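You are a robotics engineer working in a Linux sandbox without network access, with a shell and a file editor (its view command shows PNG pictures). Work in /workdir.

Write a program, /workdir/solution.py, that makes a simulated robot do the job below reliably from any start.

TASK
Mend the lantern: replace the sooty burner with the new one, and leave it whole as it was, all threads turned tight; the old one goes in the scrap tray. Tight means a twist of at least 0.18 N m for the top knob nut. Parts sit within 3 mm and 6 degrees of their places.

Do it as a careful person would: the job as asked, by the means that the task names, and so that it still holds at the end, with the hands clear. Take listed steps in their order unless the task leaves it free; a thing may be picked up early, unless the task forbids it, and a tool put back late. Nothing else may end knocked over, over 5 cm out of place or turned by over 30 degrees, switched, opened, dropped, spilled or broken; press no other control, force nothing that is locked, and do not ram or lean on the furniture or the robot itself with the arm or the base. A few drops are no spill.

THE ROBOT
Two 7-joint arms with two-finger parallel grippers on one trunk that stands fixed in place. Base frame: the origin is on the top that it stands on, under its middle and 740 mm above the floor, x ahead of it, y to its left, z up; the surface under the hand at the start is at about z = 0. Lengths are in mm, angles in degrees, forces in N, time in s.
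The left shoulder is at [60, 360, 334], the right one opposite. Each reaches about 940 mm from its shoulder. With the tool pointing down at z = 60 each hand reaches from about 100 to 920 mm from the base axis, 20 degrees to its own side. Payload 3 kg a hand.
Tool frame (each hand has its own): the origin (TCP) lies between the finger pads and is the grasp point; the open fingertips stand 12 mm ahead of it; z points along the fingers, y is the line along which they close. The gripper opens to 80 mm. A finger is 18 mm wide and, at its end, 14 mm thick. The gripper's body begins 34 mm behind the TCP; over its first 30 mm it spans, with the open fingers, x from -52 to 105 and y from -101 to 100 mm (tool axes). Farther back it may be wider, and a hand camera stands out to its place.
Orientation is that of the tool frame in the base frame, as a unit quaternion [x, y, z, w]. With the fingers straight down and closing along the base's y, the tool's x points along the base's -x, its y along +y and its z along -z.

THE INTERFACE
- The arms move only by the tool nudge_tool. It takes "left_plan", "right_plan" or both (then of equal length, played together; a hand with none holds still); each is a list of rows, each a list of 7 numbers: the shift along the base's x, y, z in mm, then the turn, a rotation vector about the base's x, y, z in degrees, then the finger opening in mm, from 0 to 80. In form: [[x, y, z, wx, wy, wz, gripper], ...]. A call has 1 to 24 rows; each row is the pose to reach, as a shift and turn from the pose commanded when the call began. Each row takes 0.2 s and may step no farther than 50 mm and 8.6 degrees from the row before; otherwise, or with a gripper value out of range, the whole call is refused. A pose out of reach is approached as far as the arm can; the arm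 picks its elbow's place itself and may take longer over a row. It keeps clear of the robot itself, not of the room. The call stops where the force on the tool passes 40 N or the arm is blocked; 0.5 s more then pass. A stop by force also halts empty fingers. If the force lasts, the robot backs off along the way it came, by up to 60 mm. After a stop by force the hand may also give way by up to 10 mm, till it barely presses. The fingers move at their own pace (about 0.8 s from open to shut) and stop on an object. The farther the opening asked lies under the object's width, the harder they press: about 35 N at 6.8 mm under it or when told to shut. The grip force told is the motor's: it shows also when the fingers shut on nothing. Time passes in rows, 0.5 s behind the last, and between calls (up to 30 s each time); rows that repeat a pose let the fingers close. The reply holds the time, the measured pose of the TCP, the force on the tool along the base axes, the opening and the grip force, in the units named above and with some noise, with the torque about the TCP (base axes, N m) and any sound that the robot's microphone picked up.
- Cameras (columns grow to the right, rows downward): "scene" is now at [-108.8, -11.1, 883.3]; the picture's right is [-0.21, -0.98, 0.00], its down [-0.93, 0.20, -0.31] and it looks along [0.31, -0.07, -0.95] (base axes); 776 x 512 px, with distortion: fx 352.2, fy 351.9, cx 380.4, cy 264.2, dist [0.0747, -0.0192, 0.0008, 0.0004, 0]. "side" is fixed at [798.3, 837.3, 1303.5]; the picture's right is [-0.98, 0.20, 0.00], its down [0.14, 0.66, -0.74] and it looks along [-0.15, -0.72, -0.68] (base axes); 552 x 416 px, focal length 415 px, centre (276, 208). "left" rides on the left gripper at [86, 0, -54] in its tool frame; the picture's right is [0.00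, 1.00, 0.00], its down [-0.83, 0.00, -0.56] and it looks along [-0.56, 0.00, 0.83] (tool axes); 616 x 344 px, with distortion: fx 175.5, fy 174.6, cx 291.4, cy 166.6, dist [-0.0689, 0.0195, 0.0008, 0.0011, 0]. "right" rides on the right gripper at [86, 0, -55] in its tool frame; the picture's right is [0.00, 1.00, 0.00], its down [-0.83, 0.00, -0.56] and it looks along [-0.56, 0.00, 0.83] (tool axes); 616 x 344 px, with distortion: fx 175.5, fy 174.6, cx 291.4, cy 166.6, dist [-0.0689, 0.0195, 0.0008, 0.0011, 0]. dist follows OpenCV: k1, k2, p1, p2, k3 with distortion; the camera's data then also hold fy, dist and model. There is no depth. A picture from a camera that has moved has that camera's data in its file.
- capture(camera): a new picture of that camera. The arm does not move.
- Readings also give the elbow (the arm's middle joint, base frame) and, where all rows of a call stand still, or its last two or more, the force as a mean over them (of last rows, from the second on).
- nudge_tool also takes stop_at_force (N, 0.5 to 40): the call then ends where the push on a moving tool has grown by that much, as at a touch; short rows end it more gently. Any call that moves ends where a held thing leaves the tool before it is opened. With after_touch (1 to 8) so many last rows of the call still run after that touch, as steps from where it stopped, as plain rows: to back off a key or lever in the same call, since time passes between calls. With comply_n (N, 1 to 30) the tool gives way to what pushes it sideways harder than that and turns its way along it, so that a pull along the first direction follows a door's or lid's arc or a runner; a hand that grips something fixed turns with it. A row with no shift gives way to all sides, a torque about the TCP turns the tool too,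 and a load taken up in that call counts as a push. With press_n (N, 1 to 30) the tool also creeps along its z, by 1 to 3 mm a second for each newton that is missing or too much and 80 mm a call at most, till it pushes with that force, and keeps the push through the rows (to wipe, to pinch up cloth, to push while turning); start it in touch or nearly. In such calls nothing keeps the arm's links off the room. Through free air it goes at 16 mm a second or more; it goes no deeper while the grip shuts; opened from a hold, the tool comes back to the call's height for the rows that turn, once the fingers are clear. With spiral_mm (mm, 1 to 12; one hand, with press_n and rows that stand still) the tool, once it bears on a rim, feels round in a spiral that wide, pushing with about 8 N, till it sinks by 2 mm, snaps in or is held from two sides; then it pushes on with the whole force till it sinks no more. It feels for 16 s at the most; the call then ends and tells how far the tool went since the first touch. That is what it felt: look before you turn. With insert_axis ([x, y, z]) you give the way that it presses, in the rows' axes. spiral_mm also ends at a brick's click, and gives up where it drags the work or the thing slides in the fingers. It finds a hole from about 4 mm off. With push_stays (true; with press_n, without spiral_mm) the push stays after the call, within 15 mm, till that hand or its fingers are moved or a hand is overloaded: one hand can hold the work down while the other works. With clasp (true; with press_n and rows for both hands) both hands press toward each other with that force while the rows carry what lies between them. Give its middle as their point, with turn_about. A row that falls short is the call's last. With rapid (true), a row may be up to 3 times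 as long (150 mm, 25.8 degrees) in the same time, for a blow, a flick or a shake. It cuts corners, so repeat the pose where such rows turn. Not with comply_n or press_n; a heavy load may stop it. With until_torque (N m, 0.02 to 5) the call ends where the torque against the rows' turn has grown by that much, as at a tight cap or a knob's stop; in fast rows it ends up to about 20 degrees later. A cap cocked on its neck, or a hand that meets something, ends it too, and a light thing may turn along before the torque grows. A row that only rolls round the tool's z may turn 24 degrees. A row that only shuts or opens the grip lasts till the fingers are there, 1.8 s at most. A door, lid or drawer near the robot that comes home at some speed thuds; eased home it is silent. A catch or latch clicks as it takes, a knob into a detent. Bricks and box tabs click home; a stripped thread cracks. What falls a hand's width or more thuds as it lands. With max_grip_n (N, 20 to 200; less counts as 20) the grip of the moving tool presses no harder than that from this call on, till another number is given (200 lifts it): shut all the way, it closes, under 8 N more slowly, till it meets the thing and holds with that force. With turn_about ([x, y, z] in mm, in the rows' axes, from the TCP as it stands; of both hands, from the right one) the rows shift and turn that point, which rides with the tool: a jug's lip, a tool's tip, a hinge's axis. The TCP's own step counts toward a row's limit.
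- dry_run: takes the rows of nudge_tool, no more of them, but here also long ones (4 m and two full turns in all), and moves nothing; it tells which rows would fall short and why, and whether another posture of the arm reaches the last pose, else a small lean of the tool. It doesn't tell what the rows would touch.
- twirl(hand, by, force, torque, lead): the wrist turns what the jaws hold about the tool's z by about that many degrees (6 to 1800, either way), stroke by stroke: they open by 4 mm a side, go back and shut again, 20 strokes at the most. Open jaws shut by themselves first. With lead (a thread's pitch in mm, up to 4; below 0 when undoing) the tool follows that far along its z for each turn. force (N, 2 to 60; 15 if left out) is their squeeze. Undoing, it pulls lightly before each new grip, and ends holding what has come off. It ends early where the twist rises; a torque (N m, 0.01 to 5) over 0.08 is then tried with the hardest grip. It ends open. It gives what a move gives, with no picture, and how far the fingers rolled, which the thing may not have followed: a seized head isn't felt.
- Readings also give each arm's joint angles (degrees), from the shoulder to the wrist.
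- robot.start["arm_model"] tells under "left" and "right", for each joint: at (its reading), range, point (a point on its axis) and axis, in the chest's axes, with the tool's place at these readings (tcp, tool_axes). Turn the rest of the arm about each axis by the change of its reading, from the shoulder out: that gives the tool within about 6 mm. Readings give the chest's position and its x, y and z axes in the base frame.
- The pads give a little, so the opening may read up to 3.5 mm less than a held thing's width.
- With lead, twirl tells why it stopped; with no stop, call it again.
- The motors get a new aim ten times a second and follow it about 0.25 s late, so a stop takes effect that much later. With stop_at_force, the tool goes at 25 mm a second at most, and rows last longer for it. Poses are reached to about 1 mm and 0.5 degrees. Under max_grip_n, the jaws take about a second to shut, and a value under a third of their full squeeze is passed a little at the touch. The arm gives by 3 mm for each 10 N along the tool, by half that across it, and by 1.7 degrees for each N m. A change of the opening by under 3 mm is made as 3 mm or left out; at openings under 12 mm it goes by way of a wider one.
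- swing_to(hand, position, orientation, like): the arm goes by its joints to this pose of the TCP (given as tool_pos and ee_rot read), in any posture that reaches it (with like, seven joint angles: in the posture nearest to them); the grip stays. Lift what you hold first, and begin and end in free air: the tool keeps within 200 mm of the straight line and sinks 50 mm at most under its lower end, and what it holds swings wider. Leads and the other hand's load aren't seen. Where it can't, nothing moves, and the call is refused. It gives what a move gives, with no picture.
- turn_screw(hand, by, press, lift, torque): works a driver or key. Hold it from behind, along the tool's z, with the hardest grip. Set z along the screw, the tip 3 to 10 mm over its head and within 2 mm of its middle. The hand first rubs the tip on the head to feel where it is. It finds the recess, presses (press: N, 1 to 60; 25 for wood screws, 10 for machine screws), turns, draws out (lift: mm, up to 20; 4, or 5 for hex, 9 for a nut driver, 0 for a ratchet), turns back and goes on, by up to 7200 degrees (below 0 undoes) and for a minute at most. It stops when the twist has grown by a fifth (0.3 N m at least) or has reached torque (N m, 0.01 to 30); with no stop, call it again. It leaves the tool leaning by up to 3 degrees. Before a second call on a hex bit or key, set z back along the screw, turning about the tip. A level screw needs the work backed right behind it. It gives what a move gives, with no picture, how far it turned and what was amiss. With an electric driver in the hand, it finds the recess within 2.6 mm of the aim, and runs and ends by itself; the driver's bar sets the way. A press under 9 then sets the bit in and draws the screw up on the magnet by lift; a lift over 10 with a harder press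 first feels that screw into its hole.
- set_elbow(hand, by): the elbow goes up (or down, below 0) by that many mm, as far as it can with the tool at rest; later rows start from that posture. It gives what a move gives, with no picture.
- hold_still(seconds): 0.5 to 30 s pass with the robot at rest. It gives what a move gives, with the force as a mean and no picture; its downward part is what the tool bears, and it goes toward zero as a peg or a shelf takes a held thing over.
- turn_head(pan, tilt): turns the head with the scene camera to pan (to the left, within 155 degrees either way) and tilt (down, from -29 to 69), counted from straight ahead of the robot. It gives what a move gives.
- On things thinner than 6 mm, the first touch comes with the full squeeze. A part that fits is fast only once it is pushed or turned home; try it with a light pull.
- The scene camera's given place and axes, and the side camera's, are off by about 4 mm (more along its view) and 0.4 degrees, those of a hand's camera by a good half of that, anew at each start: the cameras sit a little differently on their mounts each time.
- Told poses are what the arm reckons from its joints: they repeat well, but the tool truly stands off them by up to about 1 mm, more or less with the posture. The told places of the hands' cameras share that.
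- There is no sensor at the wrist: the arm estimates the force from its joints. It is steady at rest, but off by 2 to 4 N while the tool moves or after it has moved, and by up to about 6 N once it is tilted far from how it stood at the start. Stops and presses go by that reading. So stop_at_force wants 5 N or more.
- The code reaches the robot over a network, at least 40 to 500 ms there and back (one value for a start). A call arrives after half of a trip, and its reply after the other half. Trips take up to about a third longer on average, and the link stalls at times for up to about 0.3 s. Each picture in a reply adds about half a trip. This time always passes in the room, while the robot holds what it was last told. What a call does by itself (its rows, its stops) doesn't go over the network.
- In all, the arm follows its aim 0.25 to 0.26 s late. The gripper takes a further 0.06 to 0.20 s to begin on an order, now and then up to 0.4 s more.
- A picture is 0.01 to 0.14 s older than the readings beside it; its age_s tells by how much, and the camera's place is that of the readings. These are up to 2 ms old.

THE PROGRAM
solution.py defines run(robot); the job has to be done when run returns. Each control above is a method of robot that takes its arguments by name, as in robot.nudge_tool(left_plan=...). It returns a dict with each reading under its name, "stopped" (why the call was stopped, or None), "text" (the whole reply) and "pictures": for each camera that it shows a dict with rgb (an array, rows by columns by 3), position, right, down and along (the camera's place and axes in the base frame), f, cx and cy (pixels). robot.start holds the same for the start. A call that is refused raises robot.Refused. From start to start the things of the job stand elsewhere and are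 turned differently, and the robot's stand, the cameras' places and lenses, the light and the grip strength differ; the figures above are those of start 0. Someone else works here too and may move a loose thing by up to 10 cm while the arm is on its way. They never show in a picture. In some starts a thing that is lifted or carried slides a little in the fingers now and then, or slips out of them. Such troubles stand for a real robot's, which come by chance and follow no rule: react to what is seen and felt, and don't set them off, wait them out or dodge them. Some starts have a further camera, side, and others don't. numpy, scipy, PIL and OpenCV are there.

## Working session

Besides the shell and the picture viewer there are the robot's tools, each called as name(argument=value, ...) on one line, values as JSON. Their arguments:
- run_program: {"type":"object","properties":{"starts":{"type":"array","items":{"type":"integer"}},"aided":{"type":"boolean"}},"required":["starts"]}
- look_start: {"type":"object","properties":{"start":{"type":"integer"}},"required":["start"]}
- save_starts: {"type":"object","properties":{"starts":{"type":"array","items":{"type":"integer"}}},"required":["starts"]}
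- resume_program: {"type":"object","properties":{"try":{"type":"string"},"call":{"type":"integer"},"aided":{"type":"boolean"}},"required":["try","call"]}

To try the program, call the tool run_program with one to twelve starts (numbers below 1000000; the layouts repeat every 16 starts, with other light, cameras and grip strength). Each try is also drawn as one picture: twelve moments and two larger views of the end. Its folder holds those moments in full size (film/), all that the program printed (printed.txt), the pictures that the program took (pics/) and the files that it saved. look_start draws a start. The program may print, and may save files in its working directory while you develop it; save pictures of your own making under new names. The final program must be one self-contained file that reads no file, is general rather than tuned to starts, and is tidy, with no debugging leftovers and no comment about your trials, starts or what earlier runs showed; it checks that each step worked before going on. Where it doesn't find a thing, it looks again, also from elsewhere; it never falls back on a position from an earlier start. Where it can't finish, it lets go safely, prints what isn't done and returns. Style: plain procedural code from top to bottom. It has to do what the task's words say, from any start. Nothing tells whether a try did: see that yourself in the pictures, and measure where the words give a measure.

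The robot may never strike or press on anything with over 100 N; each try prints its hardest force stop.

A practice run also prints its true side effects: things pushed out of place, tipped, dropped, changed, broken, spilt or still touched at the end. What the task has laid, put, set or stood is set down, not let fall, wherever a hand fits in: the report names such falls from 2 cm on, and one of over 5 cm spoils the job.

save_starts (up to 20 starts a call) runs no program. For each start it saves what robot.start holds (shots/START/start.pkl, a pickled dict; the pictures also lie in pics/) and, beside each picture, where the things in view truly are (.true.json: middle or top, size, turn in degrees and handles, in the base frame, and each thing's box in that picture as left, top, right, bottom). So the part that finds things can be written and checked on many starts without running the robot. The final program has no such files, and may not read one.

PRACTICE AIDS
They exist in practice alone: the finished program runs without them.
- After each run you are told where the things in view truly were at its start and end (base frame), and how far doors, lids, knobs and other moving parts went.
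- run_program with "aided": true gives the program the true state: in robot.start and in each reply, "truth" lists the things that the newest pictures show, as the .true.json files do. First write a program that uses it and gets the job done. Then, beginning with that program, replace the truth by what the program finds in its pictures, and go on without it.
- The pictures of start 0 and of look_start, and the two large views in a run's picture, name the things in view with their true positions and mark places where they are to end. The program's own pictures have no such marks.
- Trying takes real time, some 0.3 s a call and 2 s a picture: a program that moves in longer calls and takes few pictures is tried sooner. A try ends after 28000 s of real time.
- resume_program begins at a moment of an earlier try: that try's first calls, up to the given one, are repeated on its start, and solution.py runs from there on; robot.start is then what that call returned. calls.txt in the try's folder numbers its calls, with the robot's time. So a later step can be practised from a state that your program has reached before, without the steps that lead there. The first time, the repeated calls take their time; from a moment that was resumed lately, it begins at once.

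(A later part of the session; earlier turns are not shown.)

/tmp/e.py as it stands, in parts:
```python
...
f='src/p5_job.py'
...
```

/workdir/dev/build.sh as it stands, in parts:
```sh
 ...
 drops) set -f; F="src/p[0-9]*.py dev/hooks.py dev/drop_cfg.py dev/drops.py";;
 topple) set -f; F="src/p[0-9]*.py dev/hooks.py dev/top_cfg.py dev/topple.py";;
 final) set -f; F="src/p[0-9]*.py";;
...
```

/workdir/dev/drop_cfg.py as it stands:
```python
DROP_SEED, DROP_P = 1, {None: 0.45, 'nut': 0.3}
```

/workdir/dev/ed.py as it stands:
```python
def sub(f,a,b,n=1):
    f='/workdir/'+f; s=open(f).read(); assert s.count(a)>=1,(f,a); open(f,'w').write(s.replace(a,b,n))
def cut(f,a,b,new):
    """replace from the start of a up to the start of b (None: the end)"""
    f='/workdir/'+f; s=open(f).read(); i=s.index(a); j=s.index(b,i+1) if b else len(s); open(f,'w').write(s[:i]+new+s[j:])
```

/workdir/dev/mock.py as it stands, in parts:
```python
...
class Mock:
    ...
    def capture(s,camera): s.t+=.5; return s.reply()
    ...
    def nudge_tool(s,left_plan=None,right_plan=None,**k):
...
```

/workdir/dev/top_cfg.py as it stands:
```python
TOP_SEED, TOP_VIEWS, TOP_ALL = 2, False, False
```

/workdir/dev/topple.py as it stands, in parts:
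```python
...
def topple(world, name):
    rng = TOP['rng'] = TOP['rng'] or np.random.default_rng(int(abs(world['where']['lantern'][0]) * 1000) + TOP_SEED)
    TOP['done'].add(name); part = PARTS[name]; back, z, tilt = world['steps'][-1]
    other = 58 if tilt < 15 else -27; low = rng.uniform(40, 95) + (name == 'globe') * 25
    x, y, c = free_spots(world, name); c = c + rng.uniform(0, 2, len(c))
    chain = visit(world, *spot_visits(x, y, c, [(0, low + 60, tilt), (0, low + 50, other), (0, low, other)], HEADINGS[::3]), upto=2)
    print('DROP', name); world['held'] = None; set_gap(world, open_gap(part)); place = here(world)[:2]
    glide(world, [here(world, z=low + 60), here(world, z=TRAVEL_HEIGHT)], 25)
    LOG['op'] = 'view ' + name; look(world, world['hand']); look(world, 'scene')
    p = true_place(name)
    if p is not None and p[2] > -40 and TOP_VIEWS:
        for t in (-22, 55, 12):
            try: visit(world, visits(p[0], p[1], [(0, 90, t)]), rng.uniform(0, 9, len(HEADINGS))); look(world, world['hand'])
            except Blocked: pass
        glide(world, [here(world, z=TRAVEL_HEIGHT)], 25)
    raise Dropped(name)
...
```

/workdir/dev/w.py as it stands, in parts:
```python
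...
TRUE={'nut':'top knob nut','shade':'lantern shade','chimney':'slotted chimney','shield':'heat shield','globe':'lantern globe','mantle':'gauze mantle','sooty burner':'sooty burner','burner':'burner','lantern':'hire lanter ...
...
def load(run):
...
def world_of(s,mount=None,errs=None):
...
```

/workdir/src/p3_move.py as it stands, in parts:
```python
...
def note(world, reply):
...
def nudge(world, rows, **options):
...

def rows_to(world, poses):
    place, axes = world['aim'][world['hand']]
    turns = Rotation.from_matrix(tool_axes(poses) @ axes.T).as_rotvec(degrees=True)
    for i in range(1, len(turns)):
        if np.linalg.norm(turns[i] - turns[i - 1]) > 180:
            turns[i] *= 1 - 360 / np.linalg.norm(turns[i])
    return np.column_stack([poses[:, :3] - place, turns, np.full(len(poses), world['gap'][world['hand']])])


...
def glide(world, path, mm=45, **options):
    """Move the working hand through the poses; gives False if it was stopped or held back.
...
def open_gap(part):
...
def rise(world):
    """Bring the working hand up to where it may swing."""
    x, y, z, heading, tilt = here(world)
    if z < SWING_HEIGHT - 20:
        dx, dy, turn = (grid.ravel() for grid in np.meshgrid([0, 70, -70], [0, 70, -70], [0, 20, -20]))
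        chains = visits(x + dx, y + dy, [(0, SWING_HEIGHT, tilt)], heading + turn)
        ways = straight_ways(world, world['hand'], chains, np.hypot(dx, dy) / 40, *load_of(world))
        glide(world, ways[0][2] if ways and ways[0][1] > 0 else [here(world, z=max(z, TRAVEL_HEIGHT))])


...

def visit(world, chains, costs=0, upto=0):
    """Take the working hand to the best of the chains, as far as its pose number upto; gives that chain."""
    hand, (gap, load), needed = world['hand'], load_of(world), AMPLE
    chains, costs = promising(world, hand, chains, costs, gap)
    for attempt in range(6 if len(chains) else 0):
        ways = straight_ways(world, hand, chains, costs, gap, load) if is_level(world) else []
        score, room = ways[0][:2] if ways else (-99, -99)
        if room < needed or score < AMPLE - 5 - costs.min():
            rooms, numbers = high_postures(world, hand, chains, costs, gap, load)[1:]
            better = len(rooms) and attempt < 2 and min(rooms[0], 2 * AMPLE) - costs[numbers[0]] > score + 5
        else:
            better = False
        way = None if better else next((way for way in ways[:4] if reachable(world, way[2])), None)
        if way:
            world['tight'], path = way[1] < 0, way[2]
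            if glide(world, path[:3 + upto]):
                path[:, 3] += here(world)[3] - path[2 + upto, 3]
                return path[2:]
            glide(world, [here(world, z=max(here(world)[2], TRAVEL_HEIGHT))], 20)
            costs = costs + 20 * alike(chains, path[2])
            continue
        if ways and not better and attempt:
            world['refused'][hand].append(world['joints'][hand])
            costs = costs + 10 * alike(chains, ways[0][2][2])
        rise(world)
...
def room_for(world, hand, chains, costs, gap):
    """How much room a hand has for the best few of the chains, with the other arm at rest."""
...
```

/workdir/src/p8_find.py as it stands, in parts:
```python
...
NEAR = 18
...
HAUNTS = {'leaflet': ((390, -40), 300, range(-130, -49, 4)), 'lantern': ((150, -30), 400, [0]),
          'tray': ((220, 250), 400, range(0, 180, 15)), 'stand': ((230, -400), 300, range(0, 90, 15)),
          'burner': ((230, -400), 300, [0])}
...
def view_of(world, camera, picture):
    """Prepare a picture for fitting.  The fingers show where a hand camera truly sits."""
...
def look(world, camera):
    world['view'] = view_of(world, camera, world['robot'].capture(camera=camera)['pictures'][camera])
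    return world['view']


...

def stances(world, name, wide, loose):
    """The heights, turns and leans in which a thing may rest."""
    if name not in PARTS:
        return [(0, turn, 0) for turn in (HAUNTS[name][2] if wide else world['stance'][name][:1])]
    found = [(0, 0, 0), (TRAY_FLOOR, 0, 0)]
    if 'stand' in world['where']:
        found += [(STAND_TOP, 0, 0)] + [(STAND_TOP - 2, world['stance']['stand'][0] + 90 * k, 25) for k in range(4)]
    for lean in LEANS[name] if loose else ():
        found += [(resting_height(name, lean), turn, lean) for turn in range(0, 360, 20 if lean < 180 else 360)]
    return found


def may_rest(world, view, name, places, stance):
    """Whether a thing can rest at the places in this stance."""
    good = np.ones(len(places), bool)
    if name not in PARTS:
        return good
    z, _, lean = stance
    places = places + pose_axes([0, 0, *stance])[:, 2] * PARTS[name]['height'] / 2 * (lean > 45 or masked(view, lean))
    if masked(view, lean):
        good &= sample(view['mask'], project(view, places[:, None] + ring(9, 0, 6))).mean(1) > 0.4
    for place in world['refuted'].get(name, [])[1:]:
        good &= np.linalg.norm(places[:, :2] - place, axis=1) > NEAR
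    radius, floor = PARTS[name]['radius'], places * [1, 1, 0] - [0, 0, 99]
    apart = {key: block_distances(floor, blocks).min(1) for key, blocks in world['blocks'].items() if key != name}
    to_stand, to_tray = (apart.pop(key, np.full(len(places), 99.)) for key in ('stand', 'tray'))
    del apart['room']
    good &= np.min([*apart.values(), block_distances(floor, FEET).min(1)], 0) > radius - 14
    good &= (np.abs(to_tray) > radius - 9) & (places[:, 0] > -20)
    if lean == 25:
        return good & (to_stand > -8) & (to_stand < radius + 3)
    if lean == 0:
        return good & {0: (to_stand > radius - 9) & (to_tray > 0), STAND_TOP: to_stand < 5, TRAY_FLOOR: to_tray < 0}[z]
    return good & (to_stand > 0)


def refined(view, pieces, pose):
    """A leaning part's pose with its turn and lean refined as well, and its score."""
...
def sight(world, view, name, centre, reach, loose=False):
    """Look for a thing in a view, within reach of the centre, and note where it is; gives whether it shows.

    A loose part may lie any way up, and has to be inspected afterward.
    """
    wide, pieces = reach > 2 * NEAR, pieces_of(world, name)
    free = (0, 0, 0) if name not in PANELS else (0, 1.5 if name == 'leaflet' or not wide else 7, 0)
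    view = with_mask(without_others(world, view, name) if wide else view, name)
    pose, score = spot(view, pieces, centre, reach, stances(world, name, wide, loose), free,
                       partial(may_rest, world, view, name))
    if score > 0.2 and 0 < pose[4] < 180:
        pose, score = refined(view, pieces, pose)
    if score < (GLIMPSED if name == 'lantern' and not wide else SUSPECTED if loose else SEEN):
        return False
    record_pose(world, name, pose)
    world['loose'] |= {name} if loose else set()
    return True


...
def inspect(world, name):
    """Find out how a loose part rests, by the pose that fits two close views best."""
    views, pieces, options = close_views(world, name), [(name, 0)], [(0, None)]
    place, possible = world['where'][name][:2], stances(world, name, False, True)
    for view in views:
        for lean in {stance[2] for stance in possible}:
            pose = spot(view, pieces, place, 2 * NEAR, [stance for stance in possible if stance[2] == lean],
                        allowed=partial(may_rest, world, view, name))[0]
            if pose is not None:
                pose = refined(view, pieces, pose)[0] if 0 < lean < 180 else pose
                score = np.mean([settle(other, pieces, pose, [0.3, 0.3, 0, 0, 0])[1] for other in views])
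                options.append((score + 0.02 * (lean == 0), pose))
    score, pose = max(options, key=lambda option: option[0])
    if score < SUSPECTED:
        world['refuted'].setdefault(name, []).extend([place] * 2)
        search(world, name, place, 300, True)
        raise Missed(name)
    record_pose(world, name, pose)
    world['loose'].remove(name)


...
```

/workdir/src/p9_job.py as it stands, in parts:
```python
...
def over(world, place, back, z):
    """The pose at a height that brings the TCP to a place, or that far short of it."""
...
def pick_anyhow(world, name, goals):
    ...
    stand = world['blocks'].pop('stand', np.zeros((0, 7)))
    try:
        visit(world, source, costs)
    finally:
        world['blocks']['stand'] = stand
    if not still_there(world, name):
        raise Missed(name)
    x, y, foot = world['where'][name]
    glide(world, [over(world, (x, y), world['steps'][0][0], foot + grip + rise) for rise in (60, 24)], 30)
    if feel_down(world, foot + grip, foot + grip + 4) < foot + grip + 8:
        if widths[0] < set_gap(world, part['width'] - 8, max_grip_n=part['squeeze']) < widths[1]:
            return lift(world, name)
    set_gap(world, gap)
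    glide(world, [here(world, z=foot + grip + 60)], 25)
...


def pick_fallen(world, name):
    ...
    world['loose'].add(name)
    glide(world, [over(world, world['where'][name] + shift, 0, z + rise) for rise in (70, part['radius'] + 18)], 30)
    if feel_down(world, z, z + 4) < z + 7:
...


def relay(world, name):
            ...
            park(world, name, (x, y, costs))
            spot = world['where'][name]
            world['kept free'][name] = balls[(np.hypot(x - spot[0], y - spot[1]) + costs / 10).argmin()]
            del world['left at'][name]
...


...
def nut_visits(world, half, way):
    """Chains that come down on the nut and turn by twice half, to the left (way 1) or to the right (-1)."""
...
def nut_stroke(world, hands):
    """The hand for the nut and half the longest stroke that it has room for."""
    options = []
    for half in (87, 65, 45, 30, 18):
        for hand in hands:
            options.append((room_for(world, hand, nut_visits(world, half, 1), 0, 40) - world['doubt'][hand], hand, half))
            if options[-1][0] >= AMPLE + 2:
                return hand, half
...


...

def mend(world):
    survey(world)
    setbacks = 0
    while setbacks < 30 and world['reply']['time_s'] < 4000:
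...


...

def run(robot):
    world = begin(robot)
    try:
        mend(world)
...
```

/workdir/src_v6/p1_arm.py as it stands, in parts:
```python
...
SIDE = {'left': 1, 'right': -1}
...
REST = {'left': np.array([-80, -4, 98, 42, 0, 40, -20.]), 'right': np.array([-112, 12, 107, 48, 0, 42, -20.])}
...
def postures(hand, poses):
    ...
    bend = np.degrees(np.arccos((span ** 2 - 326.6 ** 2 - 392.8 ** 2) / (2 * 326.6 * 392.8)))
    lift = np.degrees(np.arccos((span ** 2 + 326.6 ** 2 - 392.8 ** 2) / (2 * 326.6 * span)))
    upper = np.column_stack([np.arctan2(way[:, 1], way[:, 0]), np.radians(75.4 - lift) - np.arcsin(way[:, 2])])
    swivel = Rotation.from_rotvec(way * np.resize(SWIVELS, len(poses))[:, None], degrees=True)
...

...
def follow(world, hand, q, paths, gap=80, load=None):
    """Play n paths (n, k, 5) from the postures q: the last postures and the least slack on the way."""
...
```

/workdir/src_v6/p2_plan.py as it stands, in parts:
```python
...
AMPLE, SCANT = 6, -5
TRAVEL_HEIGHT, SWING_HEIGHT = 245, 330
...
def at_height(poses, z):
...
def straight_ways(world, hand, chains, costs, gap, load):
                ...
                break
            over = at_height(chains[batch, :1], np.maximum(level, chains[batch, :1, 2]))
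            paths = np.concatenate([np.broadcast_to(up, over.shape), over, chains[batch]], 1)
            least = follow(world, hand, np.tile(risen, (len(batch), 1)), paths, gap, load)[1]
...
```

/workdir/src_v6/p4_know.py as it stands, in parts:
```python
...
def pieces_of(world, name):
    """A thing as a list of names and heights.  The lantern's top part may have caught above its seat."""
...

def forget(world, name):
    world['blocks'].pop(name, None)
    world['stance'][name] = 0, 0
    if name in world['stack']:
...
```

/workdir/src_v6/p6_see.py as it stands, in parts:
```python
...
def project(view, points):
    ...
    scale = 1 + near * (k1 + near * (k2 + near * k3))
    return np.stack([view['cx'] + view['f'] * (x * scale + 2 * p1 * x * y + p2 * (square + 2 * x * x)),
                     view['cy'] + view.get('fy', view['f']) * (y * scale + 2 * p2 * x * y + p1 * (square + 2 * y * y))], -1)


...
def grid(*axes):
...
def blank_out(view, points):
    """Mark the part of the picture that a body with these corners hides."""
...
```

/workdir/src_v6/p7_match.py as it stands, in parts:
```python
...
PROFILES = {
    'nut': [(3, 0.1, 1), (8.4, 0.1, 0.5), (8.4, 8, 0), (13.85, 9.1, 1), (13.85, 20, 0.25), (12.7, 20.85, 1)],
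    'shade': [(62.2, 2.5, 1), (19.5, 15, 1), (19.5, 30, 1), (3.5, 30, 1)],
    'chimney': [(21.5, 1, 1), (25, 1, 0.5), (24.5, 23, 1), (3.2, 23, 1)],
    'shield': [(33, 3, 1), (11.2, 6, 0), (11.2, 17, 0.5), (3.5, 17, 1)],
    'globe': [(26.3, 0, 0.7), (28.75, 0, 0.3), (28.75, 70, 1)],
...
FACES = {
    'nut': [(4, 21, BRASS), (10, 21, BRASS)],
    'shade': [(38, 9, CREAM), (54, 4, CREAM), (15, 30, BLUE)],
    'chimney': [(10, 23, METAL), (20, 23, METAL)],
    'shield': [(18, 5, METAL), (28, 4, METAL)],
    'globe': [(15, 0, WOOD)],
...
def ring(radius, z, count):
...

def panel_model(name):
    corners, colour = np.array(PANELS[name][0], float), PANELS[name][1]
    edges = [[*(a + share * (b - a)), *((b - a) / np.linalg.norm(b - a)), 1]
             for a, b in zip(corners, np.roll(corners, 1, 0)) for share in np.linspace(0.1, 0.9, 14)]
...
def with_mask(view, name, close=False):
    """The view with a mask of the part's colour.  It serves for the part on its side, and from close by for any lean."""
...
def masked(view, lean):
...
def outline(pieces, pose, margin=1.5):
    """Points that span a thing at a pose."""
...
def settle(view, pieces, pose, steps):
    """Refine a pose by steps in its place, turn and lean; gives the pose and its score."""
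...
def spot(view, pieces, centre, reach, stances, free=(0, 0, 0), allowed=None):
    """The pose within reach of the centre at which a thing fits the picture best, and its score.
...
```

```bash
cd /workdir/dev; cat > x4.py <<'E'
from ed import *
sub('src/p8_find.py', " * (lean > 45 or masked(view, lean))", "")
sub('src/p8_find.py', "(to_stand < radius + 3)", "(to_stand < radius + 8)")
E
python3 x4.py
cat > t15.py <<'E'
# replay inspect on logged pairs of close views
from w import *
import w as W
from multiprocessing import Pool
P=[]
for run in sorted(r.split('/')[-1] for p in sys.argv[1:] for r in glob.glob('../runs/%s_*'%p)):
    S=load(run); T={}
    for i,s in enumerate(S):
        T.update(s['T']); s['TT']=dict(T)
    i=0
    while i<len(S)-1:
        a,b=S[i],S[i+1]
        if a['label'].startswith('inspect') and b['label']==a['label'] and a['camera']==b['camera'] and a['camera'] in SIDE and np.allclose(a['where'][a['label'][8:]],b['where'][a['label'][8:]]): P.append((run,a,b)); i+=1
        i+=1
def one(i):
    run,a,b=P[i]; n=a['label'][8:]; views=[]
    for s in (a,b):
        w=world_of(s); views.append(with_mask(view_of(w,s['camera'],s['picture']),n,True))
    res={}; place,possible=w['where'][n][:2],stances(w,n,False,True)
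    for view in views:
        for lean in {st[2] for st in possible}:
            pose=spot(view,[(n,0)],place,2*NEAR,[st for st in possible if st[2]==lean],allowed=partial(may_rest,w,view,n))[0]
            if pose is None: continue
            pose=refined(view,[(n,0)],pose)[0] if 0<lean<180 else pose
            sc=np.mean([settle(o,[(n,0)],pose,[.3,.3,0,0,0])[1] for o in views])+.02*(lean==0)
            if sc>res.get(lean,(0,))[0]: res[lean]=(sc,pose)
    t=b['TT'].get(TRUE[n]); d=np.linalg.norm(np.array(t['centre'][:2])-place) if t else -1
    return '%s %-12s d%4.0f T%4s  '%(run[-7:],n,d,t and t['tilt'])+' '.join('%d:%.2f'%(l,v[0]) for l,v in sorted(res.items(),key=lambda kv:-kv[1][0])[:3])
print('\n'.join(Pool(2).map(one,range(len(P)))))
E
OMP_NUM_THREADS=1 timeout 550 python3 t15.py 033
```

```text
_start1 burner       d   0 T  90  90:0.72 0:0.58 119:0.56
_start1 burner       d   4 T   0  0:0.76 90:0.60 119:0.59
_start1 nut          d   2 T  55  55:0.69 90:0.59 180:0.59
_start1 nut          d   6 T   0  0:0.80 180:0.71 55:0.69
_start1 chimney      d 141 T 180  90:0.30 25:0.29 0:0.23
_start1 chimney      d   5 T 180  180:0.69 0:0.64 90:0.56
_start1 chimney      d  64 T  90  0:0.71 180:0.70 90:0.50
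_start1 globe        d 229 T   0  90:0.36 0:0.22
_start1 globe        d 316 T   0  90:0.29 0:0.17
_start1 mantle       d 123 T   0  0:0.78 90:0.47
_start1 sooty burner d 137 T   0  119:0.61 0:0.58 90:0.57
start11 burner       d   2 T  90  90:0.70 0:0.62 180:0.56
start11 burner       d   1 T   0  0:0.87 180:0.70 119:0.63
start11 nut          d   2 T  55  55:0.74 90:0.58 180:0.54
start11 nut          d   2 T   0  0:0.66 180:0.64 55:0.62
start11 chimney      d   1 T   0  0:0.79 180:0.41 90:0.37
start11 globe        d 210 T  90  90:0.23 0:0.20
start11 globe        d   0 T  90  90:0.30 0:0.12
start11 globe        d   0 T  90  90:0.38 0:0.17
start11 mantle       d   3 T  90  90:0.63 0:0.46
start12 burner       d   3 T  90  90:0.68 0:0.57 119:0.52
start12 burner       d   2 T  90  90:0.66 0:0.57 119:0.50
start12 burner       d   2 T  90  90:0.69 0:0.55 119:0.49
start12 nut          d   3 T  55  55:0.78 0:0.76 180:0.68
start12 nut          d   1 T   0  0:0.75 180:0.71 55:0.70
start12 chimney      d 198 T  90  0:0.22 90:0.20 180:0.18
start12 chimney      d   2 T  90  90:0.39 0:0.23 180:0.21
start12 chimney      d 113 T  90  90:0.31 0:0.27 180:0.21
start12 chimney      d   2 T  90  90:0.38 180:0.22 0:0.20
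start12 chimney      d 121 T  90  90:0.20 0:0.08 180:0.06
start12 chimney      d   0 T  90  90:0.48 0:0.30 180:0.20
start12 chimney      d   1 T 180  180:0.72 0:0.64 90:0.45
start12 chimney      d   4 T  90  90:0.55 0:0.24 180:0.17
start12 chimney      d   2 T   0  0:0.81 90:0.43 180:0.42
start12 globe        d   1 T 180  0:0.56 90:0.19
start12 mantle       d 150 T   0  0:0.68 90:0.48
start12 sooty burner d 161 T   0  0:0.69 90:0.58 119:0.57
_start3 burner       d   4 T 180  180:0.81 0:0.71 119:0.63
_start3 burner       d   1 T  90  90:0.73 0:0.63 119:0.58
_start3 burner       d   4 T   0  0:0.77 119:0.60 90:0.57
_start3 nut          d   2 T 180  180:0.77 0:0.67 55:0.66
_start3 nut          d  10 T  55  55:0.81 0:0.80 180:0.69
_start3 nut          d   1 T   0  0:0.80 180:0.73 55:0.67
_start3 chimney      d   2 T   0  0:0.75 180:0.35 90:0.29
_start3 mantle       d   1 T  90  90:0.72 0:0.55
_start8 burner       d  53 T 180  180:0.42 119:0.37 0:0.35
_start8 burner       d 124 T 180  180:0.87 0:0.75 119:0.68
_start8 burner       d   4 T  90  90:0.67 0:0.54 119:0.48
_start8 burner       d   1 T  90  90:0.73 0:0.54 119:0.52
_start8 burner       d   2 T   0  0:0.87 180:0.71 119:0.62
_start8 nut          d   0 T  55  55:0.69 90:0.53 180:0.49
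_start8 nut          d   1 T   0  0:0.78 55:0.75 180:0.74
_start8 chimney      d 335 T   0  180:0.76 0:0.67 90:0.35
_start8 chimney      d   4 T  90  90:0.53 0:0.27 180:0.22
_start8 chimney      d   0 T  90  0:0.25 90:0.22 180:0.15
_start8 chimney      d   1 T  90  90:0.68 0:0.34 180:0.31
_start8 chimney      d   1 T  90  90:0.43 0:0.22 180:0.21
_start8 chimney      d   0 T  90  90:0.33 0:0.23 180:0.17
_start8 chimney      d   0 T  90  90:0.32 0:0.27 180:0.18
_start8 chimney      d   0 T  90  90:0.32 0:0.23 180:0.18
_start8 chimney      d   0 T  90  90:0.32 0:0.24 180:0.19
_start8 chimney      d   0 T  90  90:0.33 0:0.25 180:0.20
_start8 chimney      d   2 T  90  90:0.40 0:0.16 180:0.14
_start8 chimney      d   0 T  90  90:0.42 0:0.20 180:0.15
_start8 chimney      d   0 T  90  90:0.49 0:0.24 180:0.18
_start8 chimney      d   0 T  90  90:0.33 0:0.23 180:0.16
_start8 chimney      d   0 T  90  90:0.31 0:0.25 180:0.18
_start8 chimney      d   0 T  90  90:0.41 0:0.24 180:0.20
_start8 chimney      d   0 T  90  90:0.34 0:0.16 180:0.15
_start8 chimney      d   0 T  90  90:0.42 0:0.19 180:0.17
_start8 chimney      d   0 T  90  90:0.38 0:0.21 180:0.17
_start8 chimney      d   0 T  90  90:0.33 0:0.22 180:0.15
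_start8 chimney      d   0 T  90  90:0.41 0:0.22 180:0.16
_start8 chimney      d   0 T  90  90:0.35 0:0.25 180:0.19
_start8 chimney      d   0 T  90  90:0.38 0:0.23 180:0.19
_start8 chimney      d   0 T  90  90:0.58 180:0.18 0:0.15
_start8 chimney      d   0 T  90  90:0.42 0:0.24 180:0.21
_start9 burner       d   1 T  90  90:0.66 0:0.51 25:0.46
```

```bash
cd /workdir; dev/build.sh final /tmp/final.py; awk 'length>120 {print FILENAME":"FNR": "$0}' src/*.py; python3 - <<'E'
import ast,re,collections
s=open('/tmp/final.py').read(); t=ast.parse(s)
loads=collections.Counter(n.id for n in ast.walk(t) if isinstance(n,ast.Name) and isinstance(n.ctx,ast.Load))
for n in t.body:
    names=[n.name] if isinstance(n,(ast.FunctionDef,ast.ClassDef)) else [x.id for x in ast.walk(n) if isinstance(x,ast.Name) and isinstance(x.ctx,ast.Store)] if isinstance(n,ast.Assign) else [a.asname or a.name for a in n.names] if isinstance(n,(ast.Import,ast.ImportFrom)) else []
    for k in names:
        if not loads[k]: print('unused global',k)
    if isinstance(n,ast.FunctionDef):
        L={x.id for x in ast.walk(n) if isinstance(x,ast.Name) and isinstance(x.ctx,ast.Load)}
        for x in ast.walk(n):
            if isinstance(x,ast.Name) and isinstance(x.ctx,ast.Store) and x.id not in L and x.id!='_': print('unused local',n.name,x.id)
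            if isinstance(x,ast.arg) and x.arg not in L: print('unused arg',n.name,x.arg)
        G={f.name for f in t.body if isinstance(f,ast.FunctionDef)}
        for x in ast.walk(n):
            k=x.id if isinstance(x,ast.Name) and isinstance(x.ctx,ast.Store) else x.arg if isinstance(x,ast.arg) else None
            if k in G: print('shadows',n.name,k)
        if not ast.get_docstring(n) and n.end_lineno-n.lineno>4: print('no doc',n.name)
print(collections.Counter(re.findall(r"world\['([a-z ]+)'\]",s)))
E
```

```text
1904 /tmp/final.py
src/p3_move.py:30:     return note(world, world['robot'].nudge_tool(**{world['hand'] + '_plan': np.array(rows, float).tolist()}, **options))
src/p3_move.py:225:         rooms[hand] = min(room_for(world, hand, *errand, gap) for errand in errands) - 3 * len(rooms) - world['doubt'][hand]
src/p6_see.py:20:                      view['cy'] + view.get('fy', view['f']) * (y * scale + 2 * p2 * x * y + p1 * (square + 2 * y * y))], -1)
src/p7_match.py:73:             faces += [[*point, *np.ravel(colour)] for radius, z, colour in FACES[name] for point in ring(radius, z + foot, 10)]
src/p7_match.py:105:     """The view with a mask of the part's colour.  It serves for the part on its side, and from close by for any lean."""
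src/p7_match.py:138:         points = np.vstack([ring(radius + margin, foot + z, 16) for name, foot in pieces for radius, z, _ in PROFILES[name]])
src/p7_match.py:208:     poses = [pose for lean in {stance[2] for stance in stances} for pose in [pose for _, pose in found if pose[4] == lean][:4]]
src/p8_find.py:86:                 blank_out(view, outline(pieces_of(world, other), np.array([*world['where'][other], *world['stance'][other]])))
src/p8_find.py:186:     """Look at a thing with the working hand and note where it is; gives False if the way to it has to be planned anew."""
src/p8_find.py:269:     missing = [name for name in ('leaflet', 'lantern', 'tray') if not sight(world, views['scene'], name, *HAUNTS[name][:2])]
src/p9_job.py:77:     low = follow(dict(bare, joints=REST), hand, q, np.stack([at_height(ends, SWING_HEIGHT), ends], 1), open_gap(part))[0]
src/p9_job.py:258:     gap, grip, widths = (58, 18, (16, 40)) if 'burner' in name else (open_gap(part), part['grip'], part['width'] + np.array([-5, 3]))
src/p9_job.py:369:             options.append((room_for(world, hand, nut_visits(world, half, 1), 0, 40) - world['doubt'][hand], hand, half))
src/p9_job.py:380:     reply = nudge(world, np.vstack([[0, 0, 0, 0, 0, 0, gap], rows_to(world, poses)]), max_grip_n=part['squeeze'], **options)
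src/p9_job.py:487:     """Set the nut on the rod and run it down.  The last strokes are short and press on it, so that the lantern stays."""
shadows postures lift
shadows straight_ways over
no doc rows_to
shadows rise grid
no doc forget
no doc panel_model
shadows spot stances
shadows pick_anyhow rise
shadows pick_fallen rise
shadows relay spot
no doc mend
unused global run
no doc run
Counter({'hand': 48, 'where': 33, 'held': 19, 'blocks': 16, 'stack': 16, 'joints': 13, 'robot': 10, 'gap': 10, 'reply': 9, 'steps': 9, 'stance': 8, 'pose': 7, 'doubt': 7, 'failed': 7, 'kept free': 7, 'stuck': 7, 'raised': 6, 'loose': 5, 'left at': 5, 'dice': 4, 'aim': 4, 'scene shift': 4, 'refuted': 4, 'refused': 3, 'taken at': 3, 'twist': 3, 'tight': 2, 'mount': 2, 'mount errors': 2, 'view': 2, 'offset': 2, 'table': 2, 'stroke room': 2, 'prepared': 2})
```

```bash
cd /workdir/dev; cat > x4.py <<'E'
from ed import *
sub('src/p1_arm.py', "    lift = np.degrees(np.arccos((span ** 2 + 326.6", "    slope = np.degrees(np.arccos((span ** 2 + 326.6")
sub('src/p1_arm.py', "np.radians(75.4 - lift)", "np.radians(75.4 - slope)")
sub('src/p2_plan.py', '''            over = at_height(chains[batch, :1], np.maximum(level, chains[batch, :1, 2]))
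            paths = np.concatenate([np.broadcast_to(up, over.shape), over, chains[batch]], 1)''',
'''            above = at_height(chains[batch, :1], np.maximum(level, chains[batch, :1, 2]))
            paths = np.concatenate([np.broadcast_to(up, above.shape), above, chains[batch]], 1)''')
sub('src/p3_move.py', '''    return note(world, world['robot'].nudge_tool(**{world['hand'] + '_plan': np.array(rows, float).tolist()}, **options))
''', '''    plan = {world['hand'] + '_plan': np.array(rows, float).tolist()}
    return note(world, world['robot'].nudge_tool(**plan, **options))
''')
sub('src/p3_move.py', '''def rows_to(world, poses):
''', '''def rows_to(world, poses):
    """The rows that take the working hand through the poses."""
''')
sub('src/p3_move.py', "(grid.ravel() for grid in np.meshgrid([0, 70, -70], [0, 70, -70], [0, 20, -20]))", "(axis.ravel() for axis in np.meshgrid([0, 70, -70], [0, 70, -70], [0, 20, -20]))")
sub('src/p3_move.py', '''def visit(world, chains, costs=0, upto=0):
    """Take the working hand to the best of the chains, as far as its pose number upto; gives that chain."""''',
'''def visit(world, chains, costs=0):
    """Take the working hand to the first pose of the best of the chains; gives that chain."""''')
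sub('src/p3_move.py', "path[:3 + upto]", "path[:3]")
sub('src/p3_move.py', "path[2 + upto, 3]", "path[2, 3]")
sub('src/p3_move.py', '''        rooms[hand] = min(room_for(world, hand, *errand, gap) for errand in errands) - 3 * len(rooms) - world['doubt'][hand]
''', '''        room = min(room_for(world, hand, *errand, gap) for errand in errands)
        rooms[hand] = room - 3 * (hand != world['hand']) - world['doubt'][hand]
''')
sub('src/p4_know.py', '''def forget(world, name):
''', '''def forget(world, name):
    """Note that a part has left its place."""
''')
sub('src/p6_see.py', '''    return np.stack([view['cx'] + view['f'] * (x * scale + 2 * p1 * x * y + p2 * (square + 2 * x * x)),
                     view['cy'] + view.get('fy', view['f']) * (y * scale + 2 * p2 * x * y + p1 * (square + 2 * y * y))], -1)
''', '''    right = x * scale + 2 * p1 * x * y + p2 * (square + 2 * x * x)
    down = y * scale + 2 * p2 * x * y + p1 * (square + 2 * y * y)
    return np.stack([view['cx'] + view['f'] * right, view['cy'] + view.get('fy', view['f']) * down], -1)
''')
sub('src/p7_match.py', '''            faces += [[*point, *np.ravel(colour)] for radius, z, colour in FACES[name] for point in ring(radius, z + foot, 10)]
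''', '''            faces += [[*point, *np.ravel(colour)]
                      for radius, z, colour in FACES[name] for point in ring(radius, z + foot, 10)]
''')
sub('src/p7_match.py', '''def panel_model(name):
''', '''def panel_model(name):
    """The edge points and face points of a flat thing."""
''')
sub('src/p7_match.py', "The view with a mask of the part's colour.  It serves for the part on its side, and from close by for any lean.", "The view with a mask of the part's colour, which serves for a part on its side or seen from close by.")
sub('src/p7_match.py', '''        points = np.vstack([ring(radius + margin, foot + z, 16) for name, foot in pieces for radius, z, _ in PROFILES[name]])
''', '''        points = np.vstack([ring(radius + margin, foot + z, 16)
                            for name, foot in pieces for radius, z, _ in PROFILES[name]])
''')
sub('src/p7_match.py', '''    poses = [pose for lean in {stance[2] for stance in stances} for pose in [pose for _, pose in found if pose[4] == lean][:4]]
    options = [settle(view, pieces, pose, [step / 2, step / 2, *free]) for pose in poses]
''', '''    options = []
    for lean in {stance[2] for stance in stances}:
        poses = [pose for _, pose in found if pose[4] == lean]
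        options += [settle(view, pieces, pose, [step / 2, step / 2, *free]) for pose in poses[:4]]
''')
sub('src/p8_find.py', "def stances(world, name, wide, loose):", "def stances_of(world, name, wide, loose):")
sub('src/p8_find.py', "reach, stances(world, name, wide, loose)", "reach, stances_of(world, name, wide, loose)")
sub('src/p8_find.py', "[:2], stances(world, name, False, True)", "[:2], stances_of(world, name, False, True)")
sub('src/p8_find.py', '''                blank_out(view, outline(pieces_of(world, other), np.array([*world['where'][other], *world['stance'][other]])))
''', '''                pose = np.array([*world['where'][other], *world['stance'][other]])
                blank_out(view, outline(pieces_of(world, other), pose))
''')
sub('src/p8_find.py', "Look at a thing with the working hand and note where it is; gives False if the way to it has to be planned anew.", "Look at a thing with the working hand and note where it is; gives False if it has moved.")
sub('src/p8_find.py', '''    world['view'] = view_of(world, camera, world['robot'].capture(camera=camera)['pictures'][camera])
    return world['view']
''', '''    return view_of(world, camera, world['robot'].capture(camera=camera)['pictures'][camera])
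''')
sub('src/p8_find.py', '''    missing = [name for name in ('leaflet', 'lantern', 'tray') if not sight(world, views['scene'], name, *HAUNTS[name][:2])]
''', '''    missing = [name for name in ('leaflet', 'lantern', 'tray')
               if not sight(world, views['scene'], name, *HAUNTS[name][:2])]
''')
sub('src/p9_job.py', '''    low = follow(dict(bare, joints=REST), hand, q, np.stack([at_height(ends, SWING_HEIGHT), ends], 1), open_gap(part))[0]
''', '''    descents = np.stack([at_height(ends, SWING_HEIGHT), ends], 1)
    low = follow(dict(bare, joints=REST), hand, q, descents, open_gap(part))[0]
''')
sub('src/p9_job.py', '''    gap, grip, widths = (58, 18, (16, 40)) if 'burner' in name else (open_gap(part), part['grip'], part['width'] + np.array([-5, 3]))
''', '''    gap, grip, widths = open_gap(part), part['grip'], (part['width'] - 5, part['width'] + 3)
    if 'burner' in name:  # it may stand aslant, so it is taken lower down
        gap, grip, widths = 58, 18, (16, 40)
''')
sub('src/p9_job.py', "foot + grip + rise) for rise in (60, 24)]", "foot + grip + dz) for dz in (60, 24)]")
sub('src/p9_job.py', "z + rise) for rise in (70, part['radius'] + 18)]", "z + dz) for dz in (70, part['radius'] + 18)]")
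sub('src/p9_job.py', '''            spot = world['where'][name]
            world['kept free'][name] = balls[(np.hypot(x - spot[0], y - spot[1]) + costs / 10).argmin()]''',
'''            place = world['where'][name]
            world['kept free'][name] = balls[(np.hypot(x - place[0], y - place[1]) + costs / 10).argmin()]''')
sub('src/p9_job.py', '''            options.append((room_for(world, hand, nut_visits(world, half, 1), 0, 40) - world['doubt'][hand], hand, half))
            if options[-1][0] >= AMPLE + 2:
                return hand, half
''', '''            room = room_for(world, hand, nut_visits(world, half, 1), 0, 40) - world['doubt'][hand]
            if room >= AMPLE + 2:
                return hand, half
            options.append((room, hand, half))
''')
sub('src/p9_job.py', '''    reply = nudge(world, np.vstack([[0, 0, 0, 0, 0, 0, gap], rows_to(world, poses)]), max_grip_n=part['squeeze'], **options)
''', '''    rows = np.vstack([[0, 0, 0, 0, 0, 0, gap], rows_to(world, poses)])
    reply = nudge(world, rows, max_grip_n=part['squeeze'], **options)
''')
sub('src/p9_job.py', "Set the nut on the rod and run it down.  The last strokes are short and press on it, so that the lantern stays.", "Set the nut on the rod and run it down.  The last strokes are short and press down, to keep the lantern still.")
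sub('src/p9_job.py', '''def mend(world):
''', '''def mend(world):
    """Go step by step till the lantern is whole and its nut tight."""
''')
sub('src/p9_job.py', '''def run(robot):
''', '''def run(robot):
    """Do the job, and say what is left undone."""
''')
sub('dev/topple.py', "HEADINGS[::3]), upto=2)", "HEADINGS[::3])); glide(world, chain[1:])")
E
python3 x4.py; cd ..; awk 'length>120 {print FILENAME":"FNR": "$0}' src/*.py; grep -n "views\b" src/p8_find.py | tail -4; dev/build.sh aided dev/sol_mock.py; cd dev;  OMP_NUM_THREADS=1 timeout 560 python3 mock.py 0 4 9 2>&1 | cut -c1-200
```

```text
253:def note_table(world, views):
257:    for view in views:
268:    views = {camera: view_of(world, camera, picture) for camera, picture in world['robot'].start['pictures'].items()}
270:               if not sight(world, views['scene'], name, *HAUNTS[name][:2])]
2041 dev/sol_mock.py
4 t 861 calls 447 swings 55 rests 8 worst (-2, 'q4:-2', 229) setbacks 1 twist 2208 cpu 47 [] 
9 t 664 calls 391 swings 28 rests 4 worst (7, 'shield8:7', 207) setbacks 0 twist 2208 cpu 23 [] 
```

```bash
cd /workdir; rm -rf src_v6; cp -r src src_v6; dev/build.sh logged
```

```text
2013 solution.py
```

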